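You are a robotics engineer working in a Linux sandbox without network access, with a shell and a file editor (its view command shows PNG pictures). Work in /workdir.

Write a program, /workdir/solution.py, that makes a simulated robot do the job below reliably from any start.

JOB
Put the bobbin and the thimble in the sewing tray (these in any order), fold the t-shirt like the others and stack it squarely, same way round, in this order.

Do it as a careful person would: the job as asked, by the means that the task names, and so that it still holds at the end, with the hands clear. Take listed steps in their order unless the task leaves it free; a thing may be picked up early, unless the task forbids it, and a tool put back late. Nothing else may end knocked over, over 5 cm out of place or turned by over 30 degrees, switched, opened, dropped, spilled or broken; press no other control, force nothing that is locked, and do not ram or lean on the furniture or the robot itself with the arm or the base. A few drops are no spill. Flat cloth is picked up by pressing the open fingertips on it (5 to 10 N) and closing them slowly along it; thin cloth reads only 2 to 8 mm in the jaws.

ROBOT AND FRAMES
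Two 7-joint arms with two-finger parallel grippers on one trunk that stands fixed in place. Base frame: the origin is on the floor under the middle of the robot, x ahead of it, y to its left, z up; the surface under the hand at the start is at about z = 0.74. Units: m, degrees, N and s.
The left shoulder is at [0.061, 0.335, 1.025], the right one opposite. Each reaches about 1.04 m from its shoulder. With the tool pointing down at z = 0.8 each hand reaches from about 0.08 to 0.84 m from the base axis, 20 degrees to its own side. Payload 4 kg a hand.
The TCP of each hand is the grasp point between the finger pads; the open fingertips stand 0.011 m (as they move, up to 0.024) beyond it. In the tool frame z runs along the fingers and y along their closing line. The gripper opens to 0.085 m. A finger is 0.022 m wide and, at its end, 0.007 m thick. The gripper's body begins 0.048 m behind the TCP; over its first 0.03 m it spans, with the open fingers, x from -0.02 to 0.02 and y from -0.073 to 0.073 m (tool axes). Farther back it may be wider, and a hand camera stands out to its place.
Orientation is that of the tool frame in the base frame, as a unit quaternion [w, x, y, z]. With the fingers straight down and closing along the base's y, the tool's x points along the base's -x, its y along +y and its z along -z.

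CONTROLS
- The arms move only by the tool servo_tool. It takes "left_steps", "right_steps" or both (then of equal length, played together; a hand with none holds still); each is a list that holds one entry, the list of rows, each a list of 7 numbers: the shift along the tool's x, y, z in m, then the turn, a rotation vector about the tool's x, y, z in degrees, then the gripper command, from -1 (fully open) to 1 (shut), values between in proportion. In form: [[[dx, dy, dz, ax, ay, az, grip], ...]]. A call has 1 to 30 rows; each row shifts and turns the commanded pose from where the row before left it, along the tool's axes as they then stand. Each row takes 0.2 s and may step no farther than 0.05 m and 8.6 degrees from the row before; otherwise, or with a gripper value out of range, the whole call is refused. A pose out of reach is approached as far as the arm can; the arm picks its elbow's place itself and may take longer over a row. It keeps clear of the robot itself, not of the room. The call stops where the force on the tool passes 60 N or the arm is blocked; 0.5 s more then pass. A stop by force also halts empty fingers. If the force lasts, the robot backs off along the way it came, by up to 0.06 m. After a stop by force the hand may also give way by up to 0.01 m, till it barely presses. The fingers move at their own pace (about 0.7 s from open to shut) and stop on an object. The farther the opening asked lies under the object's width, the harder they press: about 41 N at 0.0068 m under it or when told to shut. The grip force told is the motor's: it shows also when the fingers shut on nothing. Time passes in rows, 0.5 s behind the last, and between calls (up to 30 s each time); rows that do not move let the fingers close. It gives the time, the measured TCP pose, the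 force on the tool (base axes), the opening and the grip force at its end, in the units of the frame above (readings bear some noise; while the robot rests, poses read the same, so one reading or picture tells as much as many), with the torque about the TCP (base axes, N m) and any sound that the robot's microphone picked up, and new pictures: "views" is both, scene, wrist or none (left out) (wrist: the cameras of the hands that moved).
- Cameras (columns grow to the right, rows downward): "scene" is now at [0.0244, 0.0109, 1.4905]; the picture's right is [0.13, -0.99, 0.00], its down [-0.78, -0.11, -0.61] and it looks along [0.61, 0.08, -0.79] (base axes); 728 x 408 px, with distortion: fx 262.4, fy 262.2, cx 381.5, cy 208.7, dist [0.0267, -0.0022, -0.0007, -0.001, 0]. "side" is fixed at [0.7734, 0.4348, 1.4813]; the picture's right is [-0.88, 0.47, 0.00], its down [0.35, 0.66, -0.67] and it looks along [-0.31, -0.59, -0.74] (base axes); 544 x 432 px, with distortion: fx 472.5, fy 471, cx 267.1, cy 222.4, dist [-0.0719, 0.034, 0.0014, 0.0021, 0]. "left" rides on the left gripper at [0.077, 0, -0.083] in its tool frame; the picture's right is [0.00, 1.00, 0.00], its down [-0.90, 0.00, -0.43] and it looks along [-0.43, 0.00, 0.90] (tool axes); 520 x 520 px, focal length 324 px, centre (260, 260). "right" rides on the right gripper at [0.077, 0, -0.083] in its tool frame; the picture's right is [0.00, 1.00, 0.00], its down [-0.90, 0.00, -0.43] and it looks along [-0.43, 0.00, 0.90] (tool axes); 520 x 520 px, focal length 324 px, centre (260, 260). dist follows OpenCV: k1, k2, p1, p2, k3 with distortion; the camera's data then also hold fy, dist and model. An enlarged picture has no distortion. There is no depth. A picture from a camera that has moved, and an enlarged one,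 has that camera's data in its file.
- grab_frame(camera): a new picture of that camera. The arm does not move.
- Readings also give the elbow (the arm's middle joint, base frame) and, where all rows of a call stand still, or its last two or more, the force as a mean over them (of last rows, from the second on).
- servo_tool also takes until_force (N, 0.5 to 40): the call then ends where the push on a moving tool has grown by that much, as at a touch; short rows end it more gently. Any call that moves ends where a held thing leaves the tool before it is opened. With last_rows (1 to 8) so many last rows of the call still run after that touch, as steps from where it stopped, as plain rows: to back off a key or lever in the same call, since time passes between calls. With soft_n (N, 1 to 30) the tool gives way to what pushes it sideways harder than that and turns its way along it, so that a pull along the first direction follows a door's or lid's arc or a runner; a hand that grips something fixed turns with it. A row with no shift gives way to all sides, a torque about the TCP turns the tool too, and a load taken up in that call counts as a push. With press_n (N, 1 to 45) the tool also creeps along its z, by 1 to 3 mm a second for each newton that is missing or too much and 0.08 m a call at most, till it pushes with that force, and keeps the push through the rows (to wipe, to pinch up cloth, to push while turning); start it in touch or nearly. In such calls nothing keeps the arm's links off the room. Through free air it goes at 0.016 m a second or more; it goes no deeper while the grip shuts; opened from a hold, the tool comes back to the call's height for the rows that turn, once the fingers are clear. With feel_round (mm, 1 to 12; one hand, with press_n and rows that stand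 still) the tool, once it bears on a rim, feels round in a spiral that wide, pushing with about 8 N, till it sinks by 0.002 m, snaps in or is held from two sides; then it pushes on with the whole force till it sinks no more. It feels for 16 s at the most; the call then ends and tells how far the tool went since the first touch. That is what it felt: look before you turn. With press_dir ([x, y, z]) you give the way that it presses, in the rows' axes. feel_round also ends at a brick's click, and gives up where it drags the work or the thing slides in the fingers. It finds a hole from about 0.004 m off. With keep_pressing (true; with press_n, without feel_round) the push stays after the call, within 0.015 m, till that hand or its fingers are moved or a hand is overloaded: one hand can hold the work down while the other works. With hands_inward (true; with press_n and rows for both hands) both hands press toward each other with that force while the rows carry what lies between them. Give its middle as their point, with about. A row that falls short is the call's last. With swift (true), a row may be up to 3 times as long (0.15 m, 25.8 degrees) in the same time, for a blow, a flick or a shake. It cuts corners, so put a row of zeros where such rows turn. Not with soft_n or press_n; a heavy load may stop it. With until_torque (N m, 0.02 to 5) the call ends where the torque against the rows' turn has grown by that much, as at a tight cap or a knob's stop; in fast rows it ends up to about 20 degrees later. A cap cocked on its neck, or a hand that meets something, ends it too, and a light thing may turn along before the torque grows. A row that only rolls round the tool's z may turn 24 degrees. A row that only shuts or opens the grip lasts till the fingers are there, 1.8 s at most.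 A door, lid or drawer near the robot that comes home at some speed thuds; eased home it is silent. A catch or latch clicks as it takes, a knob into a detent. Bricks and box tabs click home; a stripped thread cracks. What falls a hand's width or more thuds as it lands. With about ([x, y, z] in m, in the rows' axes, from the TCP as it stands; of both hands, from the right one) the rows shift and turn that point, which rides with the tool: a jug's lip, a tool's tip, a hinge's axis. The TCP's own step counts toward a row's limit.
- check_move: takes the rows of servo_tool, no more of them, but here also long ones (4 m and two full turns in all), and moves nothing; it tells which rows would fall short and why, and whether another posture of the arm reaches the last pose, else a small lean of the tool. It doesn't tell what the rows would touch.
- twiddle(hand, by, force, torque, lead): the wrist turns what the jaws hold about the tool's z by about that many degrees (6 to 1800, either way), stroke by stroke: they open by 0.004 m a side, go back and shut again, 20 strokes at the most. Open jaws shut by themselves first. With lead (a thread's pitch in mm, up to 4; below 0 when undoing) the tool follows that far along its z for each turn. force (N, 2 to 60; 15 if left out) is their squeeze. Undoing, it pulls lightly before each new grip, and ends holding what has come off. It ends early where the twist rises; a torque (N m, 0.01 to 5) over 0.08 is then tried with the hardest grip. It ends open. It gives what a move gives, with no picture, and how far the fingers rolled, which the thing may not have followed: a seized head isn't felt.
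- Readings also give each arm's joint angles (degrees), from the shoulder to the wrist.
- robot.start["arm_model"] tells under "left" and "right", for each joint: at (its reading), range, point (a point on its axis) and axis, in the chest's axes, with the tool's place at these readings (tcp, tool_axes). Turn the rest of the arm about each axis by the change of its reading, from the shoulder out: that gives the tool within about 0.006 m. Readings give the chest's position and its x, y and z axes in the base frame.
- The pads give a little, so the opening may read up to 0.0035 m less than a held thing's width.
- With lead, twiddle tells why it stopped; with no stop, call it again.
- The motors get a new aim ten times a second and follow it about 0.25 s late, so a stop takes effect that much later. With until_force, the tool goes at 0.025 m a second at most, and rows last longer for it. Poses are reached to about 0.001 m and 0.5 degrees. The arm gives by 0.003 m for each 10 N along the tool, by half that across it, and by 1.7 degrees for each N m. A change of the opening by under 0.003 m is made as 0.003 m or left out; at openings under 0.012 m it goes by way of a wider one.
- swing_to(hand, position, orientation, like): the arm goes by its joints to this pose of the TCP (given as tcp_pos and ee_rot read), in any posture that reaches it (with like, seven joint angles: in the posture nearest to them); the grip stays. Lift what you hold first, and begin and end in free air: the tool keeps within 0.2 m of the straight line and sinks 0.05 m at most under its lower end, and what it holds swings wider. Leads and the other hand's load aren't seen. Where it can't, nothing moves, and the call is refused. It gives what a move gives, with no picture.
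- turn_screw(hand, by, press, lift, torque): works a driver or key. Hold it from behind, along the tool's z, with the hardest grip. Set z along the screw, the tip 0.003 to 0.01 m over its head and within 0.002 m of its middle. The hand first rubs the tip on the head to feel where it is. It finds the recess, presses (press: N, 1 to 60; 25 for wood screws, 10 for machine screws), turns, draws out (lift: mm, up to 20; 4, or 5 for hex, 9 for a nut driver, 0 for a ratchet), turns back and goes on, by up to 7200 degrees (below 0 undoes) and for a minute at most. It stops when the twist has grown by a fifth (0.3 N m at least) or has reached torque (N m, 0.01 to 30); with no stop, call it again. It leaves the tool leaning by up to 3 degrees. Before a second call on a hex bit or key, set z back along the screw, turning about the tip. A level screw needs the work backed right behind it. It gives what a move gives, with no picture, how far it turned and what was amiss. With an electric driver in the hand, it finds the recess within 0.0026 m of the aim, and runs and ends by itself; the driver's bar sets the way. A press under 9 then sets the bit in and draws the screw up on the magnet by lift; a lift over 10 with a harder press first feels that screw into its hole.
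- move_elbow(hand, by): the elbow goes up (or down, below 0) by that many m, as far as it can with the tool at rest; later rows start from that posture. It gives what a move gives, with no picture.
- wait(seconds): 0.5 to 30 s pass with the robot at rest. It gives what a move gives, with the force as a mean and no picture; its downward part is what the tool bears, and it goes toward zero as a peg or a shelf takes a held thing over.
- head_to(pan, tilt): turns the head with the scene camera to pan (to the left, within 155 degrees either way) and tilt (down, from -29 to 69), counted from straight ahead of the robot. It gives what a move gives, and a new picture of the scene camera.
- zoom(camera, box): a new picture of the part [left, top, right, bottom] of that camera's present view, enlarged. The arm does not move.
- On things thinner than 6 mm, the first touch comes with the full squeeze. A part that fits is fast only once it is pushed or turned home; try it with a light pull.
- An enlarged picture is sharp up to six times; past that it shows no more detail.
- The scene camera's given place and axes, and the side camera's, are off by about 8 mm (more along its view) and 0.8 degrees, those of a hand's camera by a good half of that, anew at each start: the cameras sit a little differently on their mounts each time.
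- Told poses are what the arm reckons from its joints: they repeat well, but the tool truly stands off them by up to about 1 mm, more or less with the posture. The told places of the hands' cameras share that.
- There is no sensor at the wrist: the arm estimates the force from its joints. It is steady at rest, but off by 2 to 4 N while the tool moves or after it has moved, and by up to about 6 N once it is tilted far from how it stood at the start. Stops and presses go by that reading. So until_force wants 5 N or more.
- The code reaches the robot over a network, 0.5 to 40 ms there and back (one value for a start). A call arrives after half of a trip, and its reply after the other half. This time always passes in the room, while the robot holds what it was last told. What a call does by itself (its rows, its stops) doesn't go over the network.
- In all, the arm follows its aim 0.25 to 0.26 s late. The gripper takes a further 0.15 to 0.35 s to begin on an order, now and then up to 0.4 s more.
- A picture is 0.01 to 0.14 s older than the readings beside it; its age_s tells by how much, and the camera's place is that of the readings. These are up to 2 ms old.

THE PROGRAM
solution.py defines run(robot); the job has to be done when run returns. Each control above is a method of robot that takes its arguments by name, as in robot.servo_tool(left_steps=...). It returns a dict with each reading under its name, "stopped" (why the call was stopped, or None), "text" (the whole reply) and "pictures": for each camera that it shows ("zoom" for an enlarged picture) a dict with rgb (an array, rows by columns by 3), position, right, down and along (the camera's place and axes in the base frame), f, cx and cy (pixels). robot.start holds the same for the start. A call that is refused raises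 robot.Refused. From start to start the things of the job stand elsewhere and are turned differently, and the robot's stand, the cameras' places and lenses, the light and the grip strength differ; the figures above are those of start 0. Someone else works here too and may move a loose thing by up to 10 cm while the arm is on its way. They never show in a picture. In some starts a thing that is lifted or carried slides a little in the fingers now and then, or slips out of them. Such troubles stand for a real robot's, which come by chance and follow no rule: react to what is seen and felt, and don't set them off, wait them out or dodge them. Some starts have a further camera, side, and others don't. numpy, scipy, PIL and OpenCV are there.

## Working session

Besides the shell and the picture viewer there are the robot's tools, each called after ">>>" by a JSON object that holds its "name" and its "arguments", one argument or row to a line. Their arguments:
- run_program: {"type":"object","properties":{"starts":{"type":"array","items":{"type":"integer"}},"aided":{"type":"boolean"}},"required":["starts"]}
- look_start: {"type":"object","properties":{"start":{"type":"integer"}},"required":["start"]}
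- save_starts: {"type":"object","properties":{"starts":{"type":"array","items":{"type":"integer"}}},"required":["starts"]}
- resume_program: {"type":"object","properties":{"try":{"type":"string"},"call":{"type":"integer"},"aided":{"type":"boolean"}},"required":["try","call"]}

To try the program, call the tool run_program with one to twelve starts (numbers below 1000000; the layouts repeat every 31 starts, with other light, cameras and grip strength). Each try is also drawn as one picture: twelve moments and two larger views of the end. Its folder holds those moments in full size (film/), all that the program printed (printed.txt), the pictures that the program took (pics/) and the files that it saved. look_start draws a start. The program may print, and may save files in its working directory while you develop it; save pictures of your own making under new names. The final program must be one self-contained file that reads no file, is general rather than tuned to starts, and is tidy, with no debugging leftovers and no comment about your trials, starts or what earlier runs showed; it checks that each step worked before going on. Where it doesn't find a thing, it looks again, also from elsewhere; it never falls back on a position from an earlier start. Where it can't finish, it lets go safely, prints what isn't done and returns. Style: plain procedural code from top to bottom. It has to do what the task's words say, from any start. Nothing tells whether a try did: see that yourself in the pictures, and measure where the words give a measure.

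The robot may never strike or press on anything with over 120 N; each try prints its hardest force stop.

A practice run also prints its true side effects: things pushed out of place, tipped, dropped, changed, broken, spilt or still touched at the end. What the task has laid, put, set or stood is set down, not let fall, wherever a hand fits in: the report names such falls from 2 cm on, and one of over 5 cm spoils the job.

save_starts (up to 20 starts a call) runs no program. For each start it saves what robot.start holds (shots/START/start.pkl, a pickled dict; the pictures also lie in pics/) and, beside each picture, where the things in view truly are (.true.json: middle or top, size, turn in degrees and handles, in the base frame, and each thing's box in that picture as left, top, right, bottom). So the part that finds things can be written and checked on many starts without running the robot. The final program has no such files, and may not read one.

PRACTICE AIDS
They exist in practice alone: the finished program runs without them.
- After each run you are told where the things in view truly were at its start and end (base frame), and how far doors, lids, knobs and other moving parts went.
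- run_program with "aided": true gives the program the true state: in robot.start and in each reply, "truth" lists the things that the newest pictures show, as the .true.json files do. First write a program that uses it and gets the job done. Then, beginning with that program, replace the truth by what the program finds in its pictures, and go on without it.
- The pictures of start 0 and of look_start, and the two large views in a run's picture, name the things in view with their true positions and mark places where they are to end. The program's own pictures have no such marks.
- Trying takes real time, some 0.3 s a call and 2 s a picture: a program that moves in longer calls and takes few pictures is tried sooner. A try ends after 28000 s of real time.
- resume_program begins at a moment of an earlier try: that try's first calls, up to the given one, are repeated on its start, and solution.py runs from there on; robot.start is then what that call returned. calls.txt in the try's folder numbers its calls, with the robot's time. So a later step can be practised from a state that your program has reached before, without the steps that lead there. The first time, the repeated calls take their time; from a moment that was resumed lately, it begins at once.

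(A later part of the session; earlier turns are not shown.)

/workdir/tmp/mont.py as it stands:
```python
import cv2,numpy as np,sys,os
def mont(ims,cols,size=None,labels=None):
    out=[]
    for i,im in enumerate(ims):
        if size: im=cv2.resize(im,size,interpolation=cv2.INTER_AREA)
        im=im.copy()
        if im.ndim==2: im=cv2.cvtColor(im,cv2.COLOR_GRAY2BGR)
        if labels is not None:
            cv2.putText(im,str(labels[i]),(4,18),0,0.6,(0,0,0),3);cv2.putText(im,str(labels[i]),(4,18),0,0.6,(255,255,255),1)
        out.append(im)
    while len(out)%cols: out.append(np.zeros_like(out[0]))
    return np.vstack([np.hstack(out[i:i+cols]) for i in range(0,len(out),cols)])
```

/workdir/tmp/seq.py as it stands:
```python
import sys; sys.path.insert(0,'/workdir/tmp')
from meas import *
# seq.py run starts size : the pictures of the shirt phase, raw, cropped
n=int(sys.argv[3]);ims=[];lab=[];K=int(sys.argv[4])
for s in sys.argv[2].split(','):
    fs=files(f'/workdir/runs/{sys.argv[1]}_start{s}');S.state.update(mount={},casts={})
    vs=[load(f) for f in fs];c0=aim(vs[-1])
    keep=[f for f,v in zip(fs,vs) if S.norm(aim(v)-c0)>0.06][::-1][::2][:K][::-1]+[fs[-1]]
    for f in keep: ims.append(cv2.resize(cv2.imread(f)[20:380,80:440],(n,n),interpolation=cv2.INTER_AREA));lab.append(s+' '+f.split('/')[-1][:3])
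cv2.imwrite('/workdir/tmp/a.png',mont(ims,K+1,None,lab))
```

>>> {"name": "run_program", "arguments": {
  "starts": [957,958,959,960,961,962,963,964,965,966,967,968]
}}

```text
start 957: the program ran to its end; ended at 526 s after 210 calls; force stops 0; side effects: none; picture: runs/086_start957/film.png
truly, at the start (base frame, m): bobbin middle [0.446, -0.042, 0.759], turned -171.0 degrees; tee tray top [0.632, 0.14, 0.744], turned 0.0 degrees; thimble middle [0.57, -0.015, 0.751], turned -139.0 degrees; baby t-shirt middle [0.721, -0.152, 0.763], its own corners (two of the hem, then the upper outer ends) [[0.777, -0.2, 0.775], [0.626, -0.204, 0.742], [0.706, -0.056, 0.741], [0.797, -0.183, 0.767]], the middle of its top edge [0.788, -0.197, 0.742], 25% lying open; reel divider middle [0.517, 0.29, 0.771], turned 0.0 degrees; end cheek middle [0.555, 0.275, 0.771], turned 0.0 degrees; reel divider middle [0.593, 0.29, 0.771], turned 0.0 degrees; reel divider middle [0.631, 0.29, 0.771], turned 0.0 degrees; upright holder middle [0.612, 0.29, 0.747], turned 0.0 degrees; folded baby t-shirt middle [0.653, -0.345, 0.77], turned -103.0 degrees; end cheek middle [0.669, 0.275, 0.771], turned 0.0 degrees; sewing tray middle [0.632, 0.14, 0.754], turned 0.0 degrees; folded baby t-shirt middle [0.661, -0.352, 0.75], turned -105.0 degrees; reel divider middle [0.707, 0.29, 0.771], turned 0.0 degrees; guide bar middle [0.485, 0.475, 0.764], turned -180.0 degrees; rod knob middle [0.517, 0.475, 0.759], turned -180.0 degrees
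truly, at the end (base frame, m): bobbin middle [0.605, 0.14, 0.763], turned -159.0 degrees; tee tray top [0.632, 0.14, 0.744], turned 0.0 degrees; thimble middle [0.659, 0.14, 0.755], turned -108.0 degrees; baby t-shirt middle [0.658, -0.348, 0.794], its own corners (two of the hem, then the upper outer ends) [[0.738, -0.327, 0.783], [0.715, -0.414, 0.791], [0.651, -0.335, 0.799], [0.649, -0.378, 0.792]], the middle of its top edge [0.737, -0.375, 0.781], 29% lying open; guide bar middle [0.485, 0.475, 0.764], turned -180.0 degrees; rod knob middle [0.517, 0.475, 0.759], turned -180.0 degrees; rod holder middle [0.517, 0.475, 0.752], turned -90.0 degrees; reel rod middle [0.549, 0.478, 0.764], turned -180.0 degrees; reel divider middle [0.517, 0.29, 0.771], turned 0.0 degrees; end cheek middle [0.555, 0.275, 0.771], turned 0.0 degrees; folded baby t-shirt middle [0.653, -0.345, 0.77], turned -103.0 degrees; reel divider middle [0.593, 0.29, 0.771], turned 0.0 degrees; folded baby t-shirt middle [0.661, -0.352, 0.75], turned -105.0 degrees; reel divider middle [0.631, 0.29, 0.771], turned 0.0 degrees; upright holder middle [0.612, 0.29, 0.747], turned 0.0 degrees; dispenser board middle [0.681, 0.475, 0.75], turned -90.0 degrees

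start 958: the program ran to its end; ended at 535 s after 201 calls; force stops 0; side effects: none; picture: runs/086_start958/film.png
truly, at the start (base frame, m): bobbin middle [0.439, -0.126, 0.759], turned -131.0 degrees; tee tray top [0.482, -0.01, 0.744], turned 0.0 degrees; thimble middle [0.322, -0.237, 0.751], turned -17.0 degrees; baby t-shirt middle [0.578, -0.232, 0.763], its own corners (two of the hem, then the upper outer ends) [[0.611, -0.298, 0.775], [0.47, -0.242, 0.742], [0.601, -0.138, 0.741], [0.636, -0.29, 0.767]], the middle of its top edge [0.622, -0.299, 0.742], 25% lying open; folded baby t-shirt middle [0.589, -0.487, 0.77], turned -111.0 degrees; folded baby t-shirt middle [0.597, -0.492, 0.75], turned -113.0 degrees; sewing tray middle [0.482, -0.01, 0.754], turned 0.0 degrees; end cheek middle [0.405, 0.125, 0.771], turned 0.0 degrees; reel divider middle [0.367, 0.14, 0.771], turned 0.0 degrees; reel divider middle [0.443, 0.14, 0.771], turned 0.0 degrees; reel divider middle [0.481, 0.14, 0.771], turned 0.0 degrees; end cheek middle [0.519, 0.125, 0.771], turned 0.0 degrees; upright holder middle [0.462, 0.14, 0.747], turned 0.0 degrees; reel divider middle [0.557, 0.14, 0.771], turned 0.0 degrees
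truly, at the end (base frame, m): bobbin middle [0.457, -0.01, 0.763], turned -146.0 degrees; tee tray top [0.482, -0.01, 0.744], turned 0.0 degrees; thimble middle [0.51, -0.009, 0.755], turned -32.0 degrees; baby t-shirt middle [0.592, -0.489, 0.794], its own corners (two of the hem, then the upper outer ends) [[0.65, -0.463, 0.789], [0.646, -0.559, 0.786], [0.602, -0.5, 0.806], [0.602, -0.501, 0.797]], the middle of its top edge [0.677, -0.523, 0.775], 30% lying open; reel rod middle [0.4, 0.328, 0.764], turned -180.0 degrees; guide bar middle [0.336, 0.325, 0.764], turned -180.0 degrees; rod knob middle [0.368, 0.325, 0.759], turned -180.0 degrees; rod holder middle [0.367, 0.325, 0.752], turned -90.0 degrees; folded baby t-shirt middle [0.589, -0.487, 0.77], turned -111.0 degrees; dispenser board middle [0.531, 0.325, 0.75], turned -90.0 degrees; folded baby t-shirt middle [0.597, -0.492, 0.75], turned -113.0 degrees; reel divider middle [0.367, 0.14, 0.771], turned 0.0 degrees; reel divider middle [0.443, 0.14, 0.771], turned 0.0 degrees; end cheek middle [0.405, 0.125, 0.771], turned 0.0 degrees; reel divider middle [0.481, 0.14, 0.771], turned 0.0 degrees; upright holder middle [0.462, 0.14, 0.747], turned 0.0 degrees

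start 959: the program ran to its end; ended at 441 s after 183 calls; force stops 0; side effects: none; picture: runs/086_start959/film.png
truly, at the start (base frame, m): bobbin middle [0.423, -0.184, 0.759], turned 71.0 degrees; tee tray top [0.532, 0.14, 0.744], turned 0.0 degrees; thimble middle [0.377, 0.05, 0.751], turned 158.0 degrees; baby t-shirt middle [0.541, -0.134, 0.763], its own corners (two of the hem, then the upper outer ends) [[0.577, -0.199, 0.775], [0.434, -0.149, 0.742], [0.561, -0.039, 0.741], [0.601, -0.189, 0.767]], the middle of its top edge [0.588, -0.2, 0.742], 25% lying open; folded baby t-shirt middle [0.596, -0.312, 0.77], turned -98.0 degrees; end cheek middle [0.455, 0.275, 0.771], turned 0.0 degrees; sewing tray middle [0.532, 0.14, 0.754], turned 0.0 degrees; reel divider middle [0.417, 0.29, 0.771], turned 0.0 degrees; reel divider middle [0.493, 0.29, 0.771], turned 0.0 degrees; reel divider middle [0.531, 0.29, 0.771], turned 0.0 degrees; folded baby t-shirt middle [0.604, -0.316, 0.75], turned -101.0 degrees; end cheek middle [0.569, 0.275, 0.771], turned 0.0 degrees; upright holder middle [0.512, 0.29, 0.747], turned 0.0 degrees; reel divider middle [0.607, 0.29, 0.771], turned 0.0 degrees; guide bar middle [0.385, 0.475, 0.764], turned -180.0 degrees; rod knob middle [0.417, 0.475, 0.759], turned -180.0 degrees
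truly, at the end (base frame, m): bobbin middle [0.51, 0.143, 0.763], turned 42.0 degrees; tee tray top [0.532, 0.14, 0.744], turned 0.0 degrees; thimble middle [0.56, 0.14, 0.755], turned -158.0 degrees; baby t-shirt middle [0.581, -0.31, 0.793], its own corners (two of the hem, then the upper outer ends) [[0.68, -0.278, 0.782], [0.654, -0.349, 0.79], [0.569, -0.3, 0.796], [0.58, -0.347, 0.79]], the middle of its top edge [0.663, -0.334, 0.788], 28% lying open; guide bar middle [0.385, 0.475, 0.764], turned -180.0 degrees; rod knob middle [0.417, 0.475, 0.759], turned -180.0 degrees; reel rod middle [0.449, 0.478, 0.764], turned -180.0 degrees; rod holder middle [0.417, 0.475, 0.752], turned -90.0 degrees; reel divider middle [0.417, 0.29, 0.771], turned 0.0 degrees; end cheek middle [0.455, 0.275, 0.771], turned 0.0 degrees; reel divider middle [0.493, 0.29, 0.771], turned 0.0 degrees; folded baby t-shirt middle [0.596, -0.312, 0.77], turned -98.0 degrees; reel divider middle [0.531, 0.29, 0.771], turned 0.0 degrees; dispenser board middle [0.581, 0.475, 0.75], turned -90.0 degrees; upright holder middle [0.512, 0.29, 0.747], turned 0.0 degrees; folded baby t-shirt middle [0.604, -0.316, 0.75], turned -101.0 degrees

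start 960: the program ran to its end; ended at 446 s after 171 calls; force stops 0; side effects: none; picture: runs/086_start960/film.png
truly, at the start (base frame, m): bobbin middle [0.572, -0.074, 0.759], turned -116.0 degrees; tee tray top [0.515, 0.064, 0.744], turned -86.0 degrees; thimble middle [0.431, 0.121, 0.751], turned 62.0 degrees; baby t-shirt middle [0.634, -0.158, 0.763], its own corners (two of the hem, then the upper outer ends) [[0.689, -0.207, 0.775], [0.538, -0.207, 0.742], [0.621, -0.061, 0.741], [0.709, -0.19, 0.767]], the middle of its top edge [0.7, -0.204, 0.742], 25% lying open; reel divider middle [0.517, 0.29, 0.771], turned 0.0 degrees; end cheek middle [0.555, 0.275, 0.771], turned 0.0 degrees; sewing tray middle [0.515, 0.064, 0.754], turned -86.0 degrees; reel divider middle [0.593, 0.29, 0.771], turned 0.0 degrees; reel divider middle [0.631, 0.29, 0.771], turned 0.0 degrees; upright holder middle [0.612, 0.29, 0.747], turned 0.0 degrees; end cheek middle [0.669, 0.275, 0.771], turned 0.0 degrees; folded baby t-shirt middle [0.701, -0.35, 0.77], turned -79.0 degrees; reel divider middle [0.707, 0.29, 0.771], turned 0.0 degrees; guide bar middle [0.486, 0.475, 0.764], turned -180.0 degrees
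truly, at the end (base frame, m): bobbin middle [0.517, 0.037, 0.763], turned -172.0 degrees; tee tray top [0.515, 0.064, 0.744], turned -86.0 degrees; thimble middle [0.514, 0.09, 0.755], turned 6.0 degrees; baby t-shirt middle [0.7, -0.357, 0.794], its own corners (two of the hem, then the upper outer ends) [[0.8, -0.289, 0.778], [0.792, -0.399, 0.788], [0.688, -0.333, 0.807], [0.712, -0.373, 0.793]], the middle of its top edge [0.776, -0.359, 0.793], 27% lying open; guide bar middle [0.486, 0.475, 0.764], turned -180.0 degrees; rod knob middle [0.518, 0.475, 0.759], turned -180.0 degrees; rod holder middle [0.517, 0.475, 0.752], turned -90.0 degrees; reel rod middle [0.55, 0.478, 0.764], turned -180.0 degrees; reel divider middle [0.517, 0.29, 0.771], turned 0.0 degrees; end cheek middle [0.555, 0.275, 0.771], turned 0.0 degrees; reel divider middle [0.593, 0.29, 0.771], turned 0.0 degrees; reel divider middle [0.631, 0.29, 0.771], turned 0.0 degrees; upright holder middle [0.612, 0.29, 0.747], turned 0.0 degrees; folded baby t-shirt middle [0.702, -0.35, 0.77], turned -79.0 degrees; dispenser board middle [0.681, 0.475, 0.75], turned -90.0 degrees; folded baby t-shirt middle [0.71, -0.339, 0.75], turned -81.0 degrees

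start 961: the program ran to its end; ended at 442 s after 185 calls; force stops 0; side effects: none; picture: runs/086_start961/film.png
truly, at the start (base frame, m): bobbin middle [0.543, -0.034, 0.759], turned -164.0 degrees; tee tray top [0.632, 0.14, 0.744], turned 0.0 degrees; thimble middle [0.504, 0.032, 0.751], turned 64.0 degrees; baby t-shirt middle [0.728, -0.117, 0.763], its own corners (two of the hem, then the upper outer ends) [[0.775, -0.174, 0.775], [0.625, -0.151, 0.742], [0.73, -0.019, 0.741], [0.797, -0.16, 0.767]], the middle of its top edge [0.786, -0.172, 0.742], 25% lying open; reel divider middle [0.517, 0.29, 0.771], turned 0.0 degrees; end cheek middle [0.555, 0.275, 0.771], turned 0.0 degrees; reel divider middle [0.593, 0.29, 0.771], turned 0.0 degrees; reel divider middle [0.631, 0.29, 0.771], turned 0.0 degrees; sewing tray middle [0.632, 0.14, 0.754], turned 0.0 degrees; upright holder middle [0.612, 0.29, 0.747], turned 0.0 degrees; end cheek middle [0.669, 0.275, 0.771], turned 0.0 degrees; reel divider middle [0.707, 0.29, 0.771], turned 0.0 degrees; folded baby t-shirt middle [0.737, -0.322, 0.77], turned -83.0 degrees; folded baby t-shirt middle [0.747, -0.314, 0.75], turned -86.0 degrees; guide bar middle [0.485, 0.475, 0.764], turned -180.0 degrees; rod knob middle [0.517, 0.475, 0.759], turned -180.0 degrees
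truly, at the end (base frame, m): bobbin middle [0.607, 0.139, 0.763], turned -134.0 degrees; tee tray top [0.632, 0.14, 0.744], turned 0.0 degrees; thimble middle [0.659, 0.137, 0.755], turned 95.0 degrees; baby t-shirt middle [0.727, -0.319, 0.794], its own corners (two of the hem, then the upper outer ends) [[0.822, -0.265, 0.783], [0.795, -0.351, 0.784], [0.719, -0.309, 0.8], [0.737, -0.345, 0.794]], the middle of its top edge [0.81, -0.312, 0.794], 27% lying open; guide bar middle [0.485, 0.475, 0.764], turned -180.0 degrees; rod knob middle [0.517, 0.475, 0.759], turned -180.0 degrees; rod holder middle [0.517, 0.475, 0.752], turned -90.0 degrees; reel rod middle [0.549, 0.478, 0.764], turned -180.0 degrees; reel divider middle [0.517, 0.29, 0.771], turned 0.0 degrees; end cheek middle [0.555, 0.275, 0.771], turned 0.0 degrees; reel divider middle [0.593, 0.29, 0.771], turned 0.0 degrees; reel divider middle [0.631, 0.29, 0.771], turned 0.0 degrees; upright holder middle [0.612, 0.29, 0.747], turned 0.0 degrees; dispenser board middle [0.681, 0.475, 0.75], turned -90.0 degrees; end cheek middle [0.669, 0.275, 0.771], turned 0.0 degrees; folded baby t-shirt middle [0.737, -0.322, 0.77], turned -83.0 degrees

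start 962: the program ran to its end; ended at 441 s after 184 calls; force stops 0; side effects: none; picture: runs/086_start962/film.png
truly, at the start (base frame, m): bobbin middle [0.41, -0.063, 0.759], turned 29.0 degrees; tee tray top [0.532, 0.14, 0.744], turned 0.0 degrees; thimble middle [0.453, -0.006, 0.751], turned -49.0 degrees; baby t-shirt middle [0.579, -0.047, 0.763], its own corners (two of the hem, then the upper outer ends) [[0.636, -0.095, 0.775], [0.484, -0.1, 0.742], [0.563, 0.049, 0.741], [0.655, -0.077, 0.767]], the middle of its top edge [0.647, -0.091, 0.742], 25% lying open; sewing tray middle [0.532, 0.14, 0.754], turned 0.0 degrees; reel divider middle [0.531, 0.29, 0.771], turned 0.0 degrees; reel divider middle [0.493, 0.29, 0.771], turned 0.0 degrees; end cheek middle [0.569, 0.275, 0.771], turned 0.0 degrees; end cheek middle [0.455, 0.275, 0.771], turned 0.0 degrees; reel divider middle [0.607, 0.29, 0.771], turned 0.0 degrees; reel divider middle [0.417, 0.29, 0.771], turned 0.0 degrees; upright holder middle [0.512, 0.29, 0.747], turned 0.0 degrees; folded baby t-shirt middle [0.507, -0.346, 0.77], turned -66.0 degrees; folded baby t-shirt middle [0.513, -0.334, 0.75], turned -69.0 degrees; rod knob middle [0.417, 0.475, 0.759], turned -180.0 degrees; dispenser board middle [0.581, 0.475, 0.75], turned -90.0 degrees
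truly, at the end (base frame, m): bobbin middle [0.506, 0.139, 0.763], turned 73.0 degrees; tee tray top [0.532, 0.14, 0.744], turned 0.0 degrees; thimble middle [0.561, 0.14, 0.755], turned -4.0 degrees; baby t-shirt middle [0.522, -0.334, 0.796], its own corners (two of the hem, then the upper outer ends) [[0.61, -0.272, 0.784], [0.6, -0.285, 0.77], [0.503, -0.316, 0.799], [0.534, -0.336, 0.791]], the middle of its top edge [0.582, -0.307, 0.812], 24% lying open; guide bar middle [0.385, 0.475, 0.764], turned -180.0 degrees; rod knob middle [0.417, 0.475, 0.759], turned -180.0 degrees; reel rod middle [0.449, 0.478, 0.764], turned -180.0 degrees; folded baby t-shirt middle [0.507, -0.346, 0.77], turned -66.0 degrees; rod holder middle [0.417, 0.475, 0.752], turned -90.0 degrees; folded baby t-shirt middle [0.513, -0.334, 0.75], turned -69.0 degrees; reel divider middle [0.417, 0.29, 0.771], turned 0.0 degrees; end cheek middle [0.455, 0.275, 0.771], turned 0.0 degrees; reel divider middle [0.493, 0.29, 0.771], turned 0.0 degrees; reel divider middle [0.531, 0.29, 0.771], turned 0.0 degrees; dispenser board middle [0.581, 0.475, 0.75], turned -90.0 degrees; upright holder middle [0.512, 0.29, 0.747], turned 0.0 degrees
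Stopped, as the shirt does not lie squarely on the pile. Not done: stack it squarely.

start 963: the program ran to its end; ended at 547 s after 191 calls; force stops 0; side effects: none; picture: runs/086_start963/film.png
truly, at the start (base frame, m): bobbin middle [0.351, -0.08, 0.759], turned 168.0 degrees; tee tray top [0.432, 0.14, 0.744], turned 0.0 degrees; thimble middle [0.369, -0.288, 0.751], turned 134.0 degrees; baby t-shirt middle [0.55, -0.131, 0.763], its own corners (two of the hem, then the upper outer ends) [[0.603, -0.183, 0.775], [0.451, -0.176, 0.742], [0.541, -0.034, 0.741], [0.623, -0.166, 0.767]], the middle of its top edge [0.614, -0.18, 0.742], 25% lying open; folded baby t-shirt middle [0.496, -0.36, 0.77], turned -86.0 degrees; sewing tray middle [0.432, 0.14, 0.754], turned 0.0 degrees; folded baby t-shirt middle [0.506, -0.354, 0.75], turned -88.0 degrees; reel divider middle [0.507, 0.29, 0.771], turned 0.0 degrees; end cheek middle [0.469, 0.275, 0.771], turned 0.0 degrees; reel divider middle [0.431, 0.29, 0.771], turned 0.0 degrees; reel divider middle [0.393, 0.29, 0.771], turned 0.0 degrees; upright holder middle [0.412, 0.29, 0.747], turned 0.0 degrees; end cheek middle [0.355, 0.275, 0.771], turned 0.0 degrees; reel divider middle [0.317, 0.29, 0.771], turned 0.0 degrees; dispenser leaflet middle [0.711, 0.475, 0.873], turned -90.0 degrees
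truly, at the end (base frame, m): bobbin middle [0.407, 0.141, 0.763], turned -132.0 degrees; tee tray top [0.432, 0.14, 0.744], turned 0.0 degrees; thimble middle [0.461, 0.141, 0.755], turned 118.0 degrees; baby t-shirt middle [0.498, -0.358, 0.794], its own corners (two of the hem, then the upper outer ends) [[0.585, -0.327, 0.794], [0.591, -0.38, 0.788], [0.489, -0.327, 0.796], [0.527, -0.392, 0.789]], the middle of its top edge [0.579, -0.355, 0.809], 27% lying open; reel rod middle [0.349, 0.478, 0.764], turned -180.0 degrees; folded baby t-shirt middle [0.497, -0.36, 0.77], turned -86.0 degrees; rod knob middle [0.317, 0.475, 0.759], turned -180.0 degrees; guide bar middle [0.285, 0.475, 0.764], turned -180.0 degrees; rod holder middle [0.317, 0.475, 0.752], turned -90.0 degrees; folded baby t-shirt middle [0.506, -0.354, 0.75], turned -88.0 degrees; dispenser board middle [0.481, 0.475, 0.75], turned -90.0 degrees; reel divider middle [0.393, 0.29, 0.771], turned 0.0 degrees; reel divider middle [0.431, 0.29, 0.771], turned 0.0 degrees; end cheek middle [0.355, 0.275, 0.771], turned 0.0 degrees; reel divider middle [0.317, 0.29, 0.771], turned 0.0 degrees; end cheek middle [0.469, 0.275, 0.771], turned 0.0 degrees

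start 964: the program ran to its end; ended at 518 s after 200 calls; force stops 0; side effects: none; picture: runs/086_start964/film.png
truly, at the start (base frame, m): bobbin middle [0.308, 0.007, 0.759], turned -77.0 degrees; tee tray top [0.432, 0.14, 0.744], turned 0.0 degrees; thimble middle [0.286, -0.13, 0.751], turned 156.0 degrees; baby t-shirt middle [0.488, -0.17, 0.763], its own corners (two of the hem, then the upper outer ends) [[0.542, -0.22, 0.775], [0.39, -0.217, 0.742], [0.477, -0.073, 0.741], [0.562, -0.204, 0.767]], the middle of its top edge [0.553, -0.218, 0.742], 25% lying open; folded baby t-shirt middle [0.492, -0.349, 0.77], turned -93.0 degrees; reel divider middle [0.507, 0.29, 0.771], turned 0.0 degrees; end cheek middle [0.469, 0.275, 0.771], turned 0.0 degrees; folded baby t-shirt middle [0.5, -0.349, 0.75], turned -96.0 degrees; sewing tray middle [0.432, 0.14, 0.754], turned 0.0 degrees; reel divider middle [0.431, 0.29, 0.771], turned 0.0 degrees; reel divider middle [0.393, 0.29, 0.771], turned 0.0 degrees; upright holder middle [0.412, 0.29, 0.747], turned 0.0 degrees; end cheek middle [0.355, 0.275, 0.771], turned 0.0 degrees; reel divider middle [0.317, 0.29, 0.771], turned 0.0 degrees; dispenser leaflet middle [0.711, 0.475, 0.873], turned -90.0 degrees; dispenser board middle [0.481, 0.475, 0.75], turned -90.0 degrees
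truly, at the end (base frame, m): bobbin middle [0.405, 0.14, 0.763], turned -33.0 degrees; tee tray top [0.432, 0.14, 0.744], turned 0.0 degrees; thimble middle [0.458, 0.14, 0.755], turned -125.0 degrees; baby t-shirt middle [0.488, -0.35, 0.794], its own corners (two of the hem, then the upper outer ends) [[0.572, -0.325, 0.782], [0.568, -0.401, 0.785], [0.482, -0.332, 0.802], [0.512, -0.349, 0.792]], the middle of its top edge [0.573, -0.356, 0.784], 26% lying open; reel rod middle [0.349, 0.478, 0.764], turned -180.0 degrees; folded baby t-shirt middle [0.492, -0.349, 0.77], turned -93.0 degrees; rod knob middle [0.317, 0.475, 0.759], turned -180.0 degrees; guide bar middle [0.285, 0.475, 0.764], turned -180.0 degrees; rod holder middle [0.317, 0.475, 0.752], turned -90.0 degrees; folded baby t-shirt middle [0.5, -0.349, 0.75], turned -96.0 degrees; dispenser board middle [0.481, 0.475, 0.75], turned -90.0 degrees; reel divider middle [0.393, 0.29, 0.771], turned 0.0 degrees; reel divider middle [0.431, 0.29, 0.771], turned 0.0 degrees; end cheek middle [0.355, 0.275, 0.771], turned 0.0 degrees; reel divider middle [0.317, 0.29, 0.771], turned 0.0 degrees; end cheek middle [0.469, 0.275, 0.771], turned 0.0 degrees

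start 965: the program ran to its end; ended at 502 s after 200 calls; force stops 0; side effects: none; picture: runs/086_start965/film.png
truly, at the start (base frame, m): bobbin middle [0.612, -0.089, 0.759], turned -114.0 degrees; tee tray top [0.632, 0.09, 0.744], turned 0.0 degrees; thimble middle [0.523, 0.012, 0.751], turned -98.0 degrees; baby t-shirt middle [0.703, -0.172, 0.763], its own corners (two of the hem, then the upper outer ends) [[0.744, -0.234, 0.775], [0.597, -0.196, 0.742], [0.714, -0.076, 0.741], [0.767, -0.222, 0.767]], the middle of its top edge [0.755, -0.234, 0.742], 25% lying open; folded baby t-shirt middle [0.609, -0.388, 0.77], turned -112.0 degrees; folded baby t-shirt middle [0.617, -0.392, 0.75], turned -114.0 degrees; reel divider middle [0.517, 0.24, 0.771], turned 0.0 degrees; end cheek middle [0.555, 0.225, 0.771], turned 0.0 degrees; reel divider middle [0.593, 0.24, 0.771], turned 0.0 degrees; sewing tray middle [0.632, 0.09, 0.754], turned 0.0 degrees; reel divider middle [0.631, 0.24, 0.771], turned 0.0 degrees; upright holder middle [0.612, 0.24, 0.747], turned 0.0 degrees; end cheek middle [0.669, 0.225, 0.771], turned 0.0 degrees; reel divider middle [0.707, 0.24, 0.771], turned 0.0 degrees; guide bar middle [0.486, 0.425, 0.764], turned -180.0 degrees; rod knob middle [0.517, 0.425, 0.759], turned -180.0 degrees
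truly, at the end (base frame, m): bobbin middle [0.607, 0.089, 0.763], turned -144.0 degrees; tee tray top [0.632, 0.09, 0.744], turned 0.0 degrees; thimble middle [0.657, 0.089, 0.755], turned -70.0 degrees; baby t-shirt middle [0.607, -0.389, 0.794], its own corners (two of the hem, then the upper outer ends) [[0.701, -0.385, 0.782], [0.656, -0.438, 0.782], [0.597, -0.362, 0.801], [0.611, -0.407, 0.796]], the middle of its top edge [0.682, -0.424, 0.796], 27% lying open; guide bar middle [0.486, 0.425, 0.764], turned -180.0 degrees; rod knob middle [0.517, 0.425, 0.759], turned -180.0 degrees; reel rod middle [0.55, 0.428, 0.764], turned -180.0 degrees; rod holder middle [0.517, 0.425, 0.752], turned -90.0 degrees; folded baby t-shirt middle [0.609, -0.388, 0.77], turned -112.0 degrees; reel divider middle [0.517, 0.24, 0.771], turned 0.0 degrees; folded baby t-shirt middle [0.617, -0.392, 0.75], turned -114.0 degrees; end cheek middle [0.555, 0.225, 0.771], turned 0.0 degrees; reel divider middle [0.593, 0.24, 0.771], turned 0.0 degrees; dispenser board middle [0.681, 0.425, 0.75], turned -90.0 degrees; reel divider middle [0.631, 0.24, 0.771], turned 0.0 degrees; upright holder middle [0.612, 0.24, 0.747], turned 0.0 degrees

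start 966: the program ran to its end; ended at 489 s after 188 calls; force stops 0; side effects: none; picture: runs/086_start966/film.png
truly, at the start (base frame, m): bobbin middle [0.389, -0.159, 0.759], turned -26.0 degrees; tee tray top [0.482, 0.09, 0.744], turned 0.0 degrees; thimble middle [0.386, -0.308, 0.751], turned -72.0 degrees; baby t-shirt middle [0.574, -0.179, 0.763], its own corners (two of the hem, then the upper outer ends) [[0.645, -0.2, 0.775], [0.508, -0.265, 0.742], [0.521, -0.097, 0.741], [0.656, -0.176, 0.767]], the middle of its top edge [0.654, -0.192, 0.742], 25% lying open; sewing tray middle [0.482, 0.09, 0.754], turned 0.0 degrees; folded baby t-shirt middle [0.602, -0.376, 0.77], turned -87.0 degrees; folded baby t-shirt middle [0.611, -0.371, 0.75], turned -89.0 degrees; end cheek middle [0.405, 0.225, 0.771], turned 0.0 degrees; reel divider middle [0.443, 0.24, 0.771], turned 0.0 degrees; reel divider middle [0.481, 0.24, 0.771], turned 0.0 degrees; end cheek middle [0.519, 0.225, 0.771], turned 0.0 degrees; reel divider middle [0.367, 0.24, 0.771], turned 0.0 degrees; reel divider middle [0.557, 0.24, 0.771], turned 0.0 degrees; upright holder middle [0.462, 0.24, 0.747], turned 0.0 degrees
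truly, at the end (base frame, m): bobbin middle [0.457, 0.093, 0.763], turned -59.0 degrees; tee tray top [0.483, 0.094, 0.744], turned -1.0 degrees; thimble middle [0.509, 0.093, 0.755], turned -74.0 degrees; baby t-shirt middle [0.593, -0.376, 0.794], its own corners (two of the hem, then the upper outer ends) [[0.663, -0.35, 0.785], [0.678, -0.418, 0.785], [0.589, -0.365, 0.801], [0.622, -0.37, 0.796]], the middle of its top edge [0.675, -0.362, 0.782], 25% lying open; reel rod middle [0.4, 0.428, 0.764], turned -180.0 degrees; guide bar middle [0.336, 0.425, 0.764], turned -180.0 degrees; rod knob middle [0.367, 0.425, 0.759], turned -180.0 degrees; rod holder middle [0.367, 0.425, 0.752], turned -90.0 degrees; dispenser board middle [0.531, 0.425, 0.75], turned -90.0 degrees; reel divider middle [0.367, 0.24, 0.771], turned 0.0 degrees; reel divider middle [0.443, 0.24, 0.771], turned 0.0 degrees; end cheek middle [0.405, 0.225, 0.771], turned 0.0 degrees; folded baby t-shirt middle [0.602, -0.376, 0.77], turned -87.0 degrees; reel divider middle [0.481, 0.24, 0.771], turned 0.0 degrees; upright holder middle [0.462, 0.24, 0.747], turned 0.0 degrees; end cheek middle [0.519, 0.225, 0.771], turned 0.0 degrees

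start 967: the program ran to its end; ended at 428 s after 173 calls; force stops 0; side effects: none; picture: runs/086_start967/film.png
truly, at the start (base frame, m): bobbin middle [0.608, -0.175, 0.759], turned -174.0 degrees; tee tray top [0.632, 0.04, 0.744], turned 0.0 degrees; thimble middle [0.417, -0.244, 0.751], turned 21.0 degrees; baby t-shirt middle [0.715, -0.252, 0.763], its own corners (two of the hem, then the upper outer ends) [[0.765, -0.307, 0.775], [0.614, -0.292, 0.742], [0.711, -0.155, 0.741], [0.786, -0.291, 0.767]], the middle of its top edge [0.776, -0.305, 0.742], 25% lying open; reel divider middle [0.517, 0.19, 0.771], turned 0.0 degrees; end cheek middle [0.555, 0.175, 0.771], turned 0.0 degrees; folded baby t-shirt middle [0.781, -0.456, 0.77], turned -76.0 degrees; reel divider middle [0.593, 0.19, 0.771], turned 0.0 degrees; folded baby t-shirt middle [0.788, -0.445, 0.75], turned -78.0 degrees; sewing tray middle [0.632, 0.04, 0.754], turned 0.0 degrees; reel divider middle [0.631, 0.19, 0.771], turned 0.0 degrees; upright holder middle [0.612, 0.19, 0.747], turned 0.0 degrees; end cheek middle [0.669, 0.175, 0.771], turned 0.0 degrees; guide bar middle [0.486, 0.375, 0.764], turned -180.0 degrees
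truly, at the end (base frame, m): bobbin middle [0.607, 0.041, 0.763], turned 170.0 degrees; tee tray top [0.632, 0.04, 0.744], turned 0.0 degrees; thimble middle [0.659, 0.041, 0.755], turned 98.0 degrees; baby t-shirt middle [0.777, -0.464, 0.795], its own corners (two of the hem, then the upper outer ends) [[0.87, -0.428, 0.782], [0.854, -0.481, 0.781], [0.753, -0.449, 0.801], [0.785, -0.489, 0.793]], the middle of its top edge [0.859, -0.448, 0.798], 27% lying open; guide bar middle [0.486, 0.375, 0.764], turned -180.0 degrees; rod knob middle [0.517, 0.375, 0.759], turned -180.0 degrees; reel rod middle [0.55, 0.378, 0.764], turned -180.0 degrees; rod holder middle [0.517, 0.375, 0.752], turned -90.0 degrees; reel divider middle [0.517, 0.19, 0.771], turned 0.0 degrees; end cheek middle [0.555, 0.175, 0.771], turned 0.0 degrees; dispenser board middle [0.681, 0.375, 0.75], turned -90.0 degrees; reel divider middle [0.593, 0.19, 0.771], turned 0.0 degrees

start 968: the program ran to its end; ended at 425 s after 175 calls; force stops 0; side effects: none; picture: runs/086_start968/film.png
truly, at the start (base frame, m): bobbin middle [0.435, -0.225, 0.759], turned 47.0 degrees; tee tray top [0.582, 0.09, 0.744], turned 0.0 degrees; thimble middle [0.41, -0.076, 0.751], turned -172.0 degrees; baby t-shirt middle [0.593, -0.136, 0.763], its own corners (two of the hem, then the upper outer ends) [[0.627, -0.202, 0.775], [0.485, -0.148, 0.742], [0.614, -0.041, 0.741], [0.652, -0.193, 0.767]], the middle of its top edge [0.638, -0.203, 0.742], 25% lying open; reel divider middle [0.467, 0.24, 0.771], turned 0.0 degrees; end cheek middle [0.505, 0.225, 0.771], turned 0.0 degrees; folded baby t-shirt middle [0.556, -0.402, 0.77], turned -75.0 degrees; reel divider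 middle [0.543, 0.24, 0.771], turned 0.0 degrees; folded baby t-shirt middle [0.564, -0.391, 0.75], turned -77.0 degrees; reel divider middle [0.581, 0.24, 0.771], turned 0.0 degrees; sewing tray middle [0.582, 0.09, 0.754], turned 0.0 degrees; upright holder middle [0.562, 0.24, 0.747], turned 0.0 degrees; end cheek middle [0.619, 0.225, 0.771], turned 0.0 degrees; reel divider middle [0.657, 0.24, 0.771], turned 0.0 degrees; guide bar middle [0.436, 0.425, 0.764], turned -180.0 degrees; rod knob middle [0.467, 0.425, 0.759], turned -180.0 degrees
truly, at the end (base frame, m): bobbin middle [0.557, 0.09, 0.763], turned 17.0 degrees; tee tray top [0.582, 0.09, 0.744], turned 0.0 degrees; thimble middle [0.611, 0.09, 0.755], turned -128.0 degrees; baby t-shirt middle [0.572, -0.386, 0.794], its own corners (two of the hem, then the upper outer ends) [[0.658, -0.308, 0.764], [0.63, -0.339, 0.781], [0.543, -0.386, 0.796], [0.585, -0.404, 0.794]], the middle of its top edge [0.633, -0.371, 0.804], 27% lying open; guide bar middle [0.436, 0.425, 0.764], turned -180.0 degrees; rod knob middle [0.467, 0.425, 0.759], turned -180.0 degrees; reel rod middle [0.5, 0.428, 0.764], turned -180.0 degrees; rod holder middle [0.467, 0.425, 0.752], turned -90.0 degrees; folded baby t-shirt middle [0.556, -0.402, 0.77], turned -75.0 degrees; folded baby t-shirt middle [0.564, -0.391, 0.75], turned -77.0 degrees; reel divider middle [0.467, 0.24, 0.771], turned 0.0 degrees; end cheek middle [0.505, 0.225, 0.771], turned 0.0 degrees; reel divider middle [0.543, 0.24, 0.771], turned 0.0 degrees; dispenser board middle [0.631, 0.425, 0.75], turned -90.0 degrees; reel divider middle [0.581, 0.24, 0.771], turned 0.0 degrees; upright holder middle [0.562, 0.24, 0.747], turned 0.0 degrees
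```

```bash
cd /workdir; python3 tmp/meas.py 086 all 330 4
```

```text
957 pile [164. 159.] beyond left,right,fold,collar mm [ 2. 13. -3. 27.] turn -1 size [175. 166.]
958 pile [164. 157.] beyond left,right,fold,collar mm [ 8.  3.  3. 26.] turn 2 size [172. 158.]
959 pile [163. 157.] beyond left,right,fold,collar mm [ 1.  6. 12.  7.] turn -4 size [168. 155.]
960 pile [166. 159.] beyond left,right,fold,collar mm [-3. 18.  6. 32.] turn -10 size [166. 168.]
961 pile [163. 157.] beyond left,right,fold,collar mm [ 4. -1. 10. 19.] turn -2 size [164. 154.]
962 pile [165. 159.] beyond left,right,fold,collar mm [ 0. -1. -4. 56.] turn 3 size [165. 144.]
963 pile [164. 158.] beyond left,right,fold,collar mm [ 4.  2. -2. 21.] turn 1 size [171. 159.]
964 pile [164. 158.] beyond left,right,fold,collar mm [-1.  1.  2. 16.] turn -2 size [166. 148.]
965 pile [165. 158.] beyond left,right,fold,collar mm [ 2.  5. -3. 24.] turn -3 size [172. 159.]
966 pile [164. 158.] beyond left,right,fold,collar mm [-0. -1. 10. 14.] turn -1 size [172. 148.]
967 pile [164. 157.] beyond left,right,fold,collar mm [ 0. 13.  3. 22.] turn -4 size [166. 158.]
968 pile [165. 159.] beyond left,right,fold,collar mm [17. -1. -4. 55.] turn -3 size [169. 171.]
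```

View /workdir/tmp/a.png

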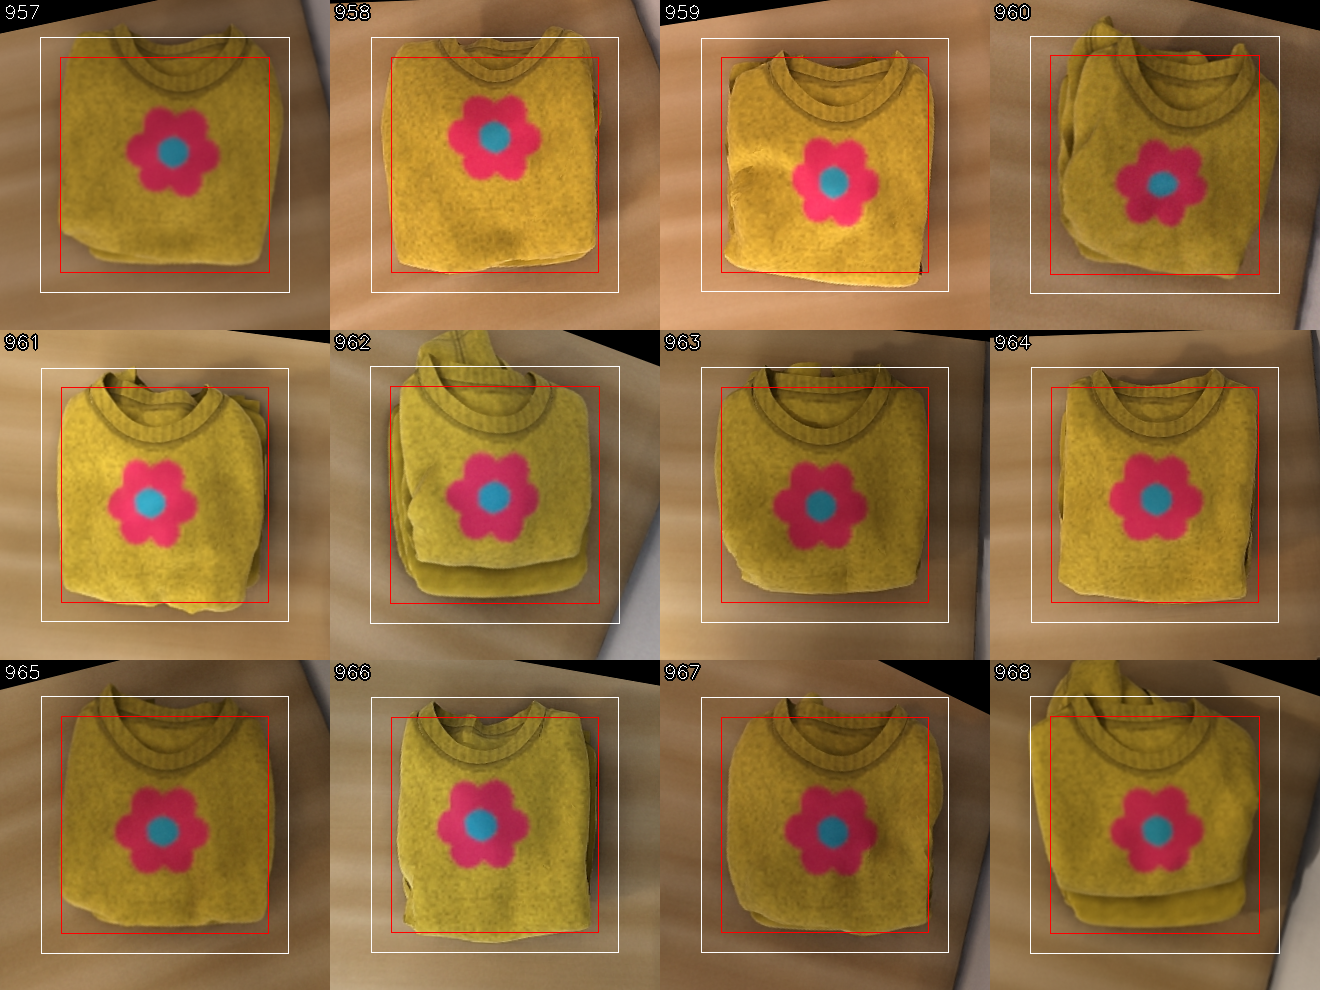

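```bash
cd /workdir; python3 tmp/seq.py 086 962,968 220 6; ls tries 2>/dev/null | tail -3; ls; wc -l solution.py; ls src
```

```text
__pycache__
build.sh
bx.sh
dev
dry.sh
dry2.sh
final.py
joints.txt
log.txt
pics
runs
shots
solution.py
src
src_029
src_034
src_035
src_036
src_041
src_043
src_048
src_060
src_073
src_074
src_082
src_083
src_084
src_086
src_old
start0
tmp
1678 solution.py
a_base.py
b_sight.py
c_scene.py
d_parts.py
e_shirt.py
e_zfold.py
f_run.py
```

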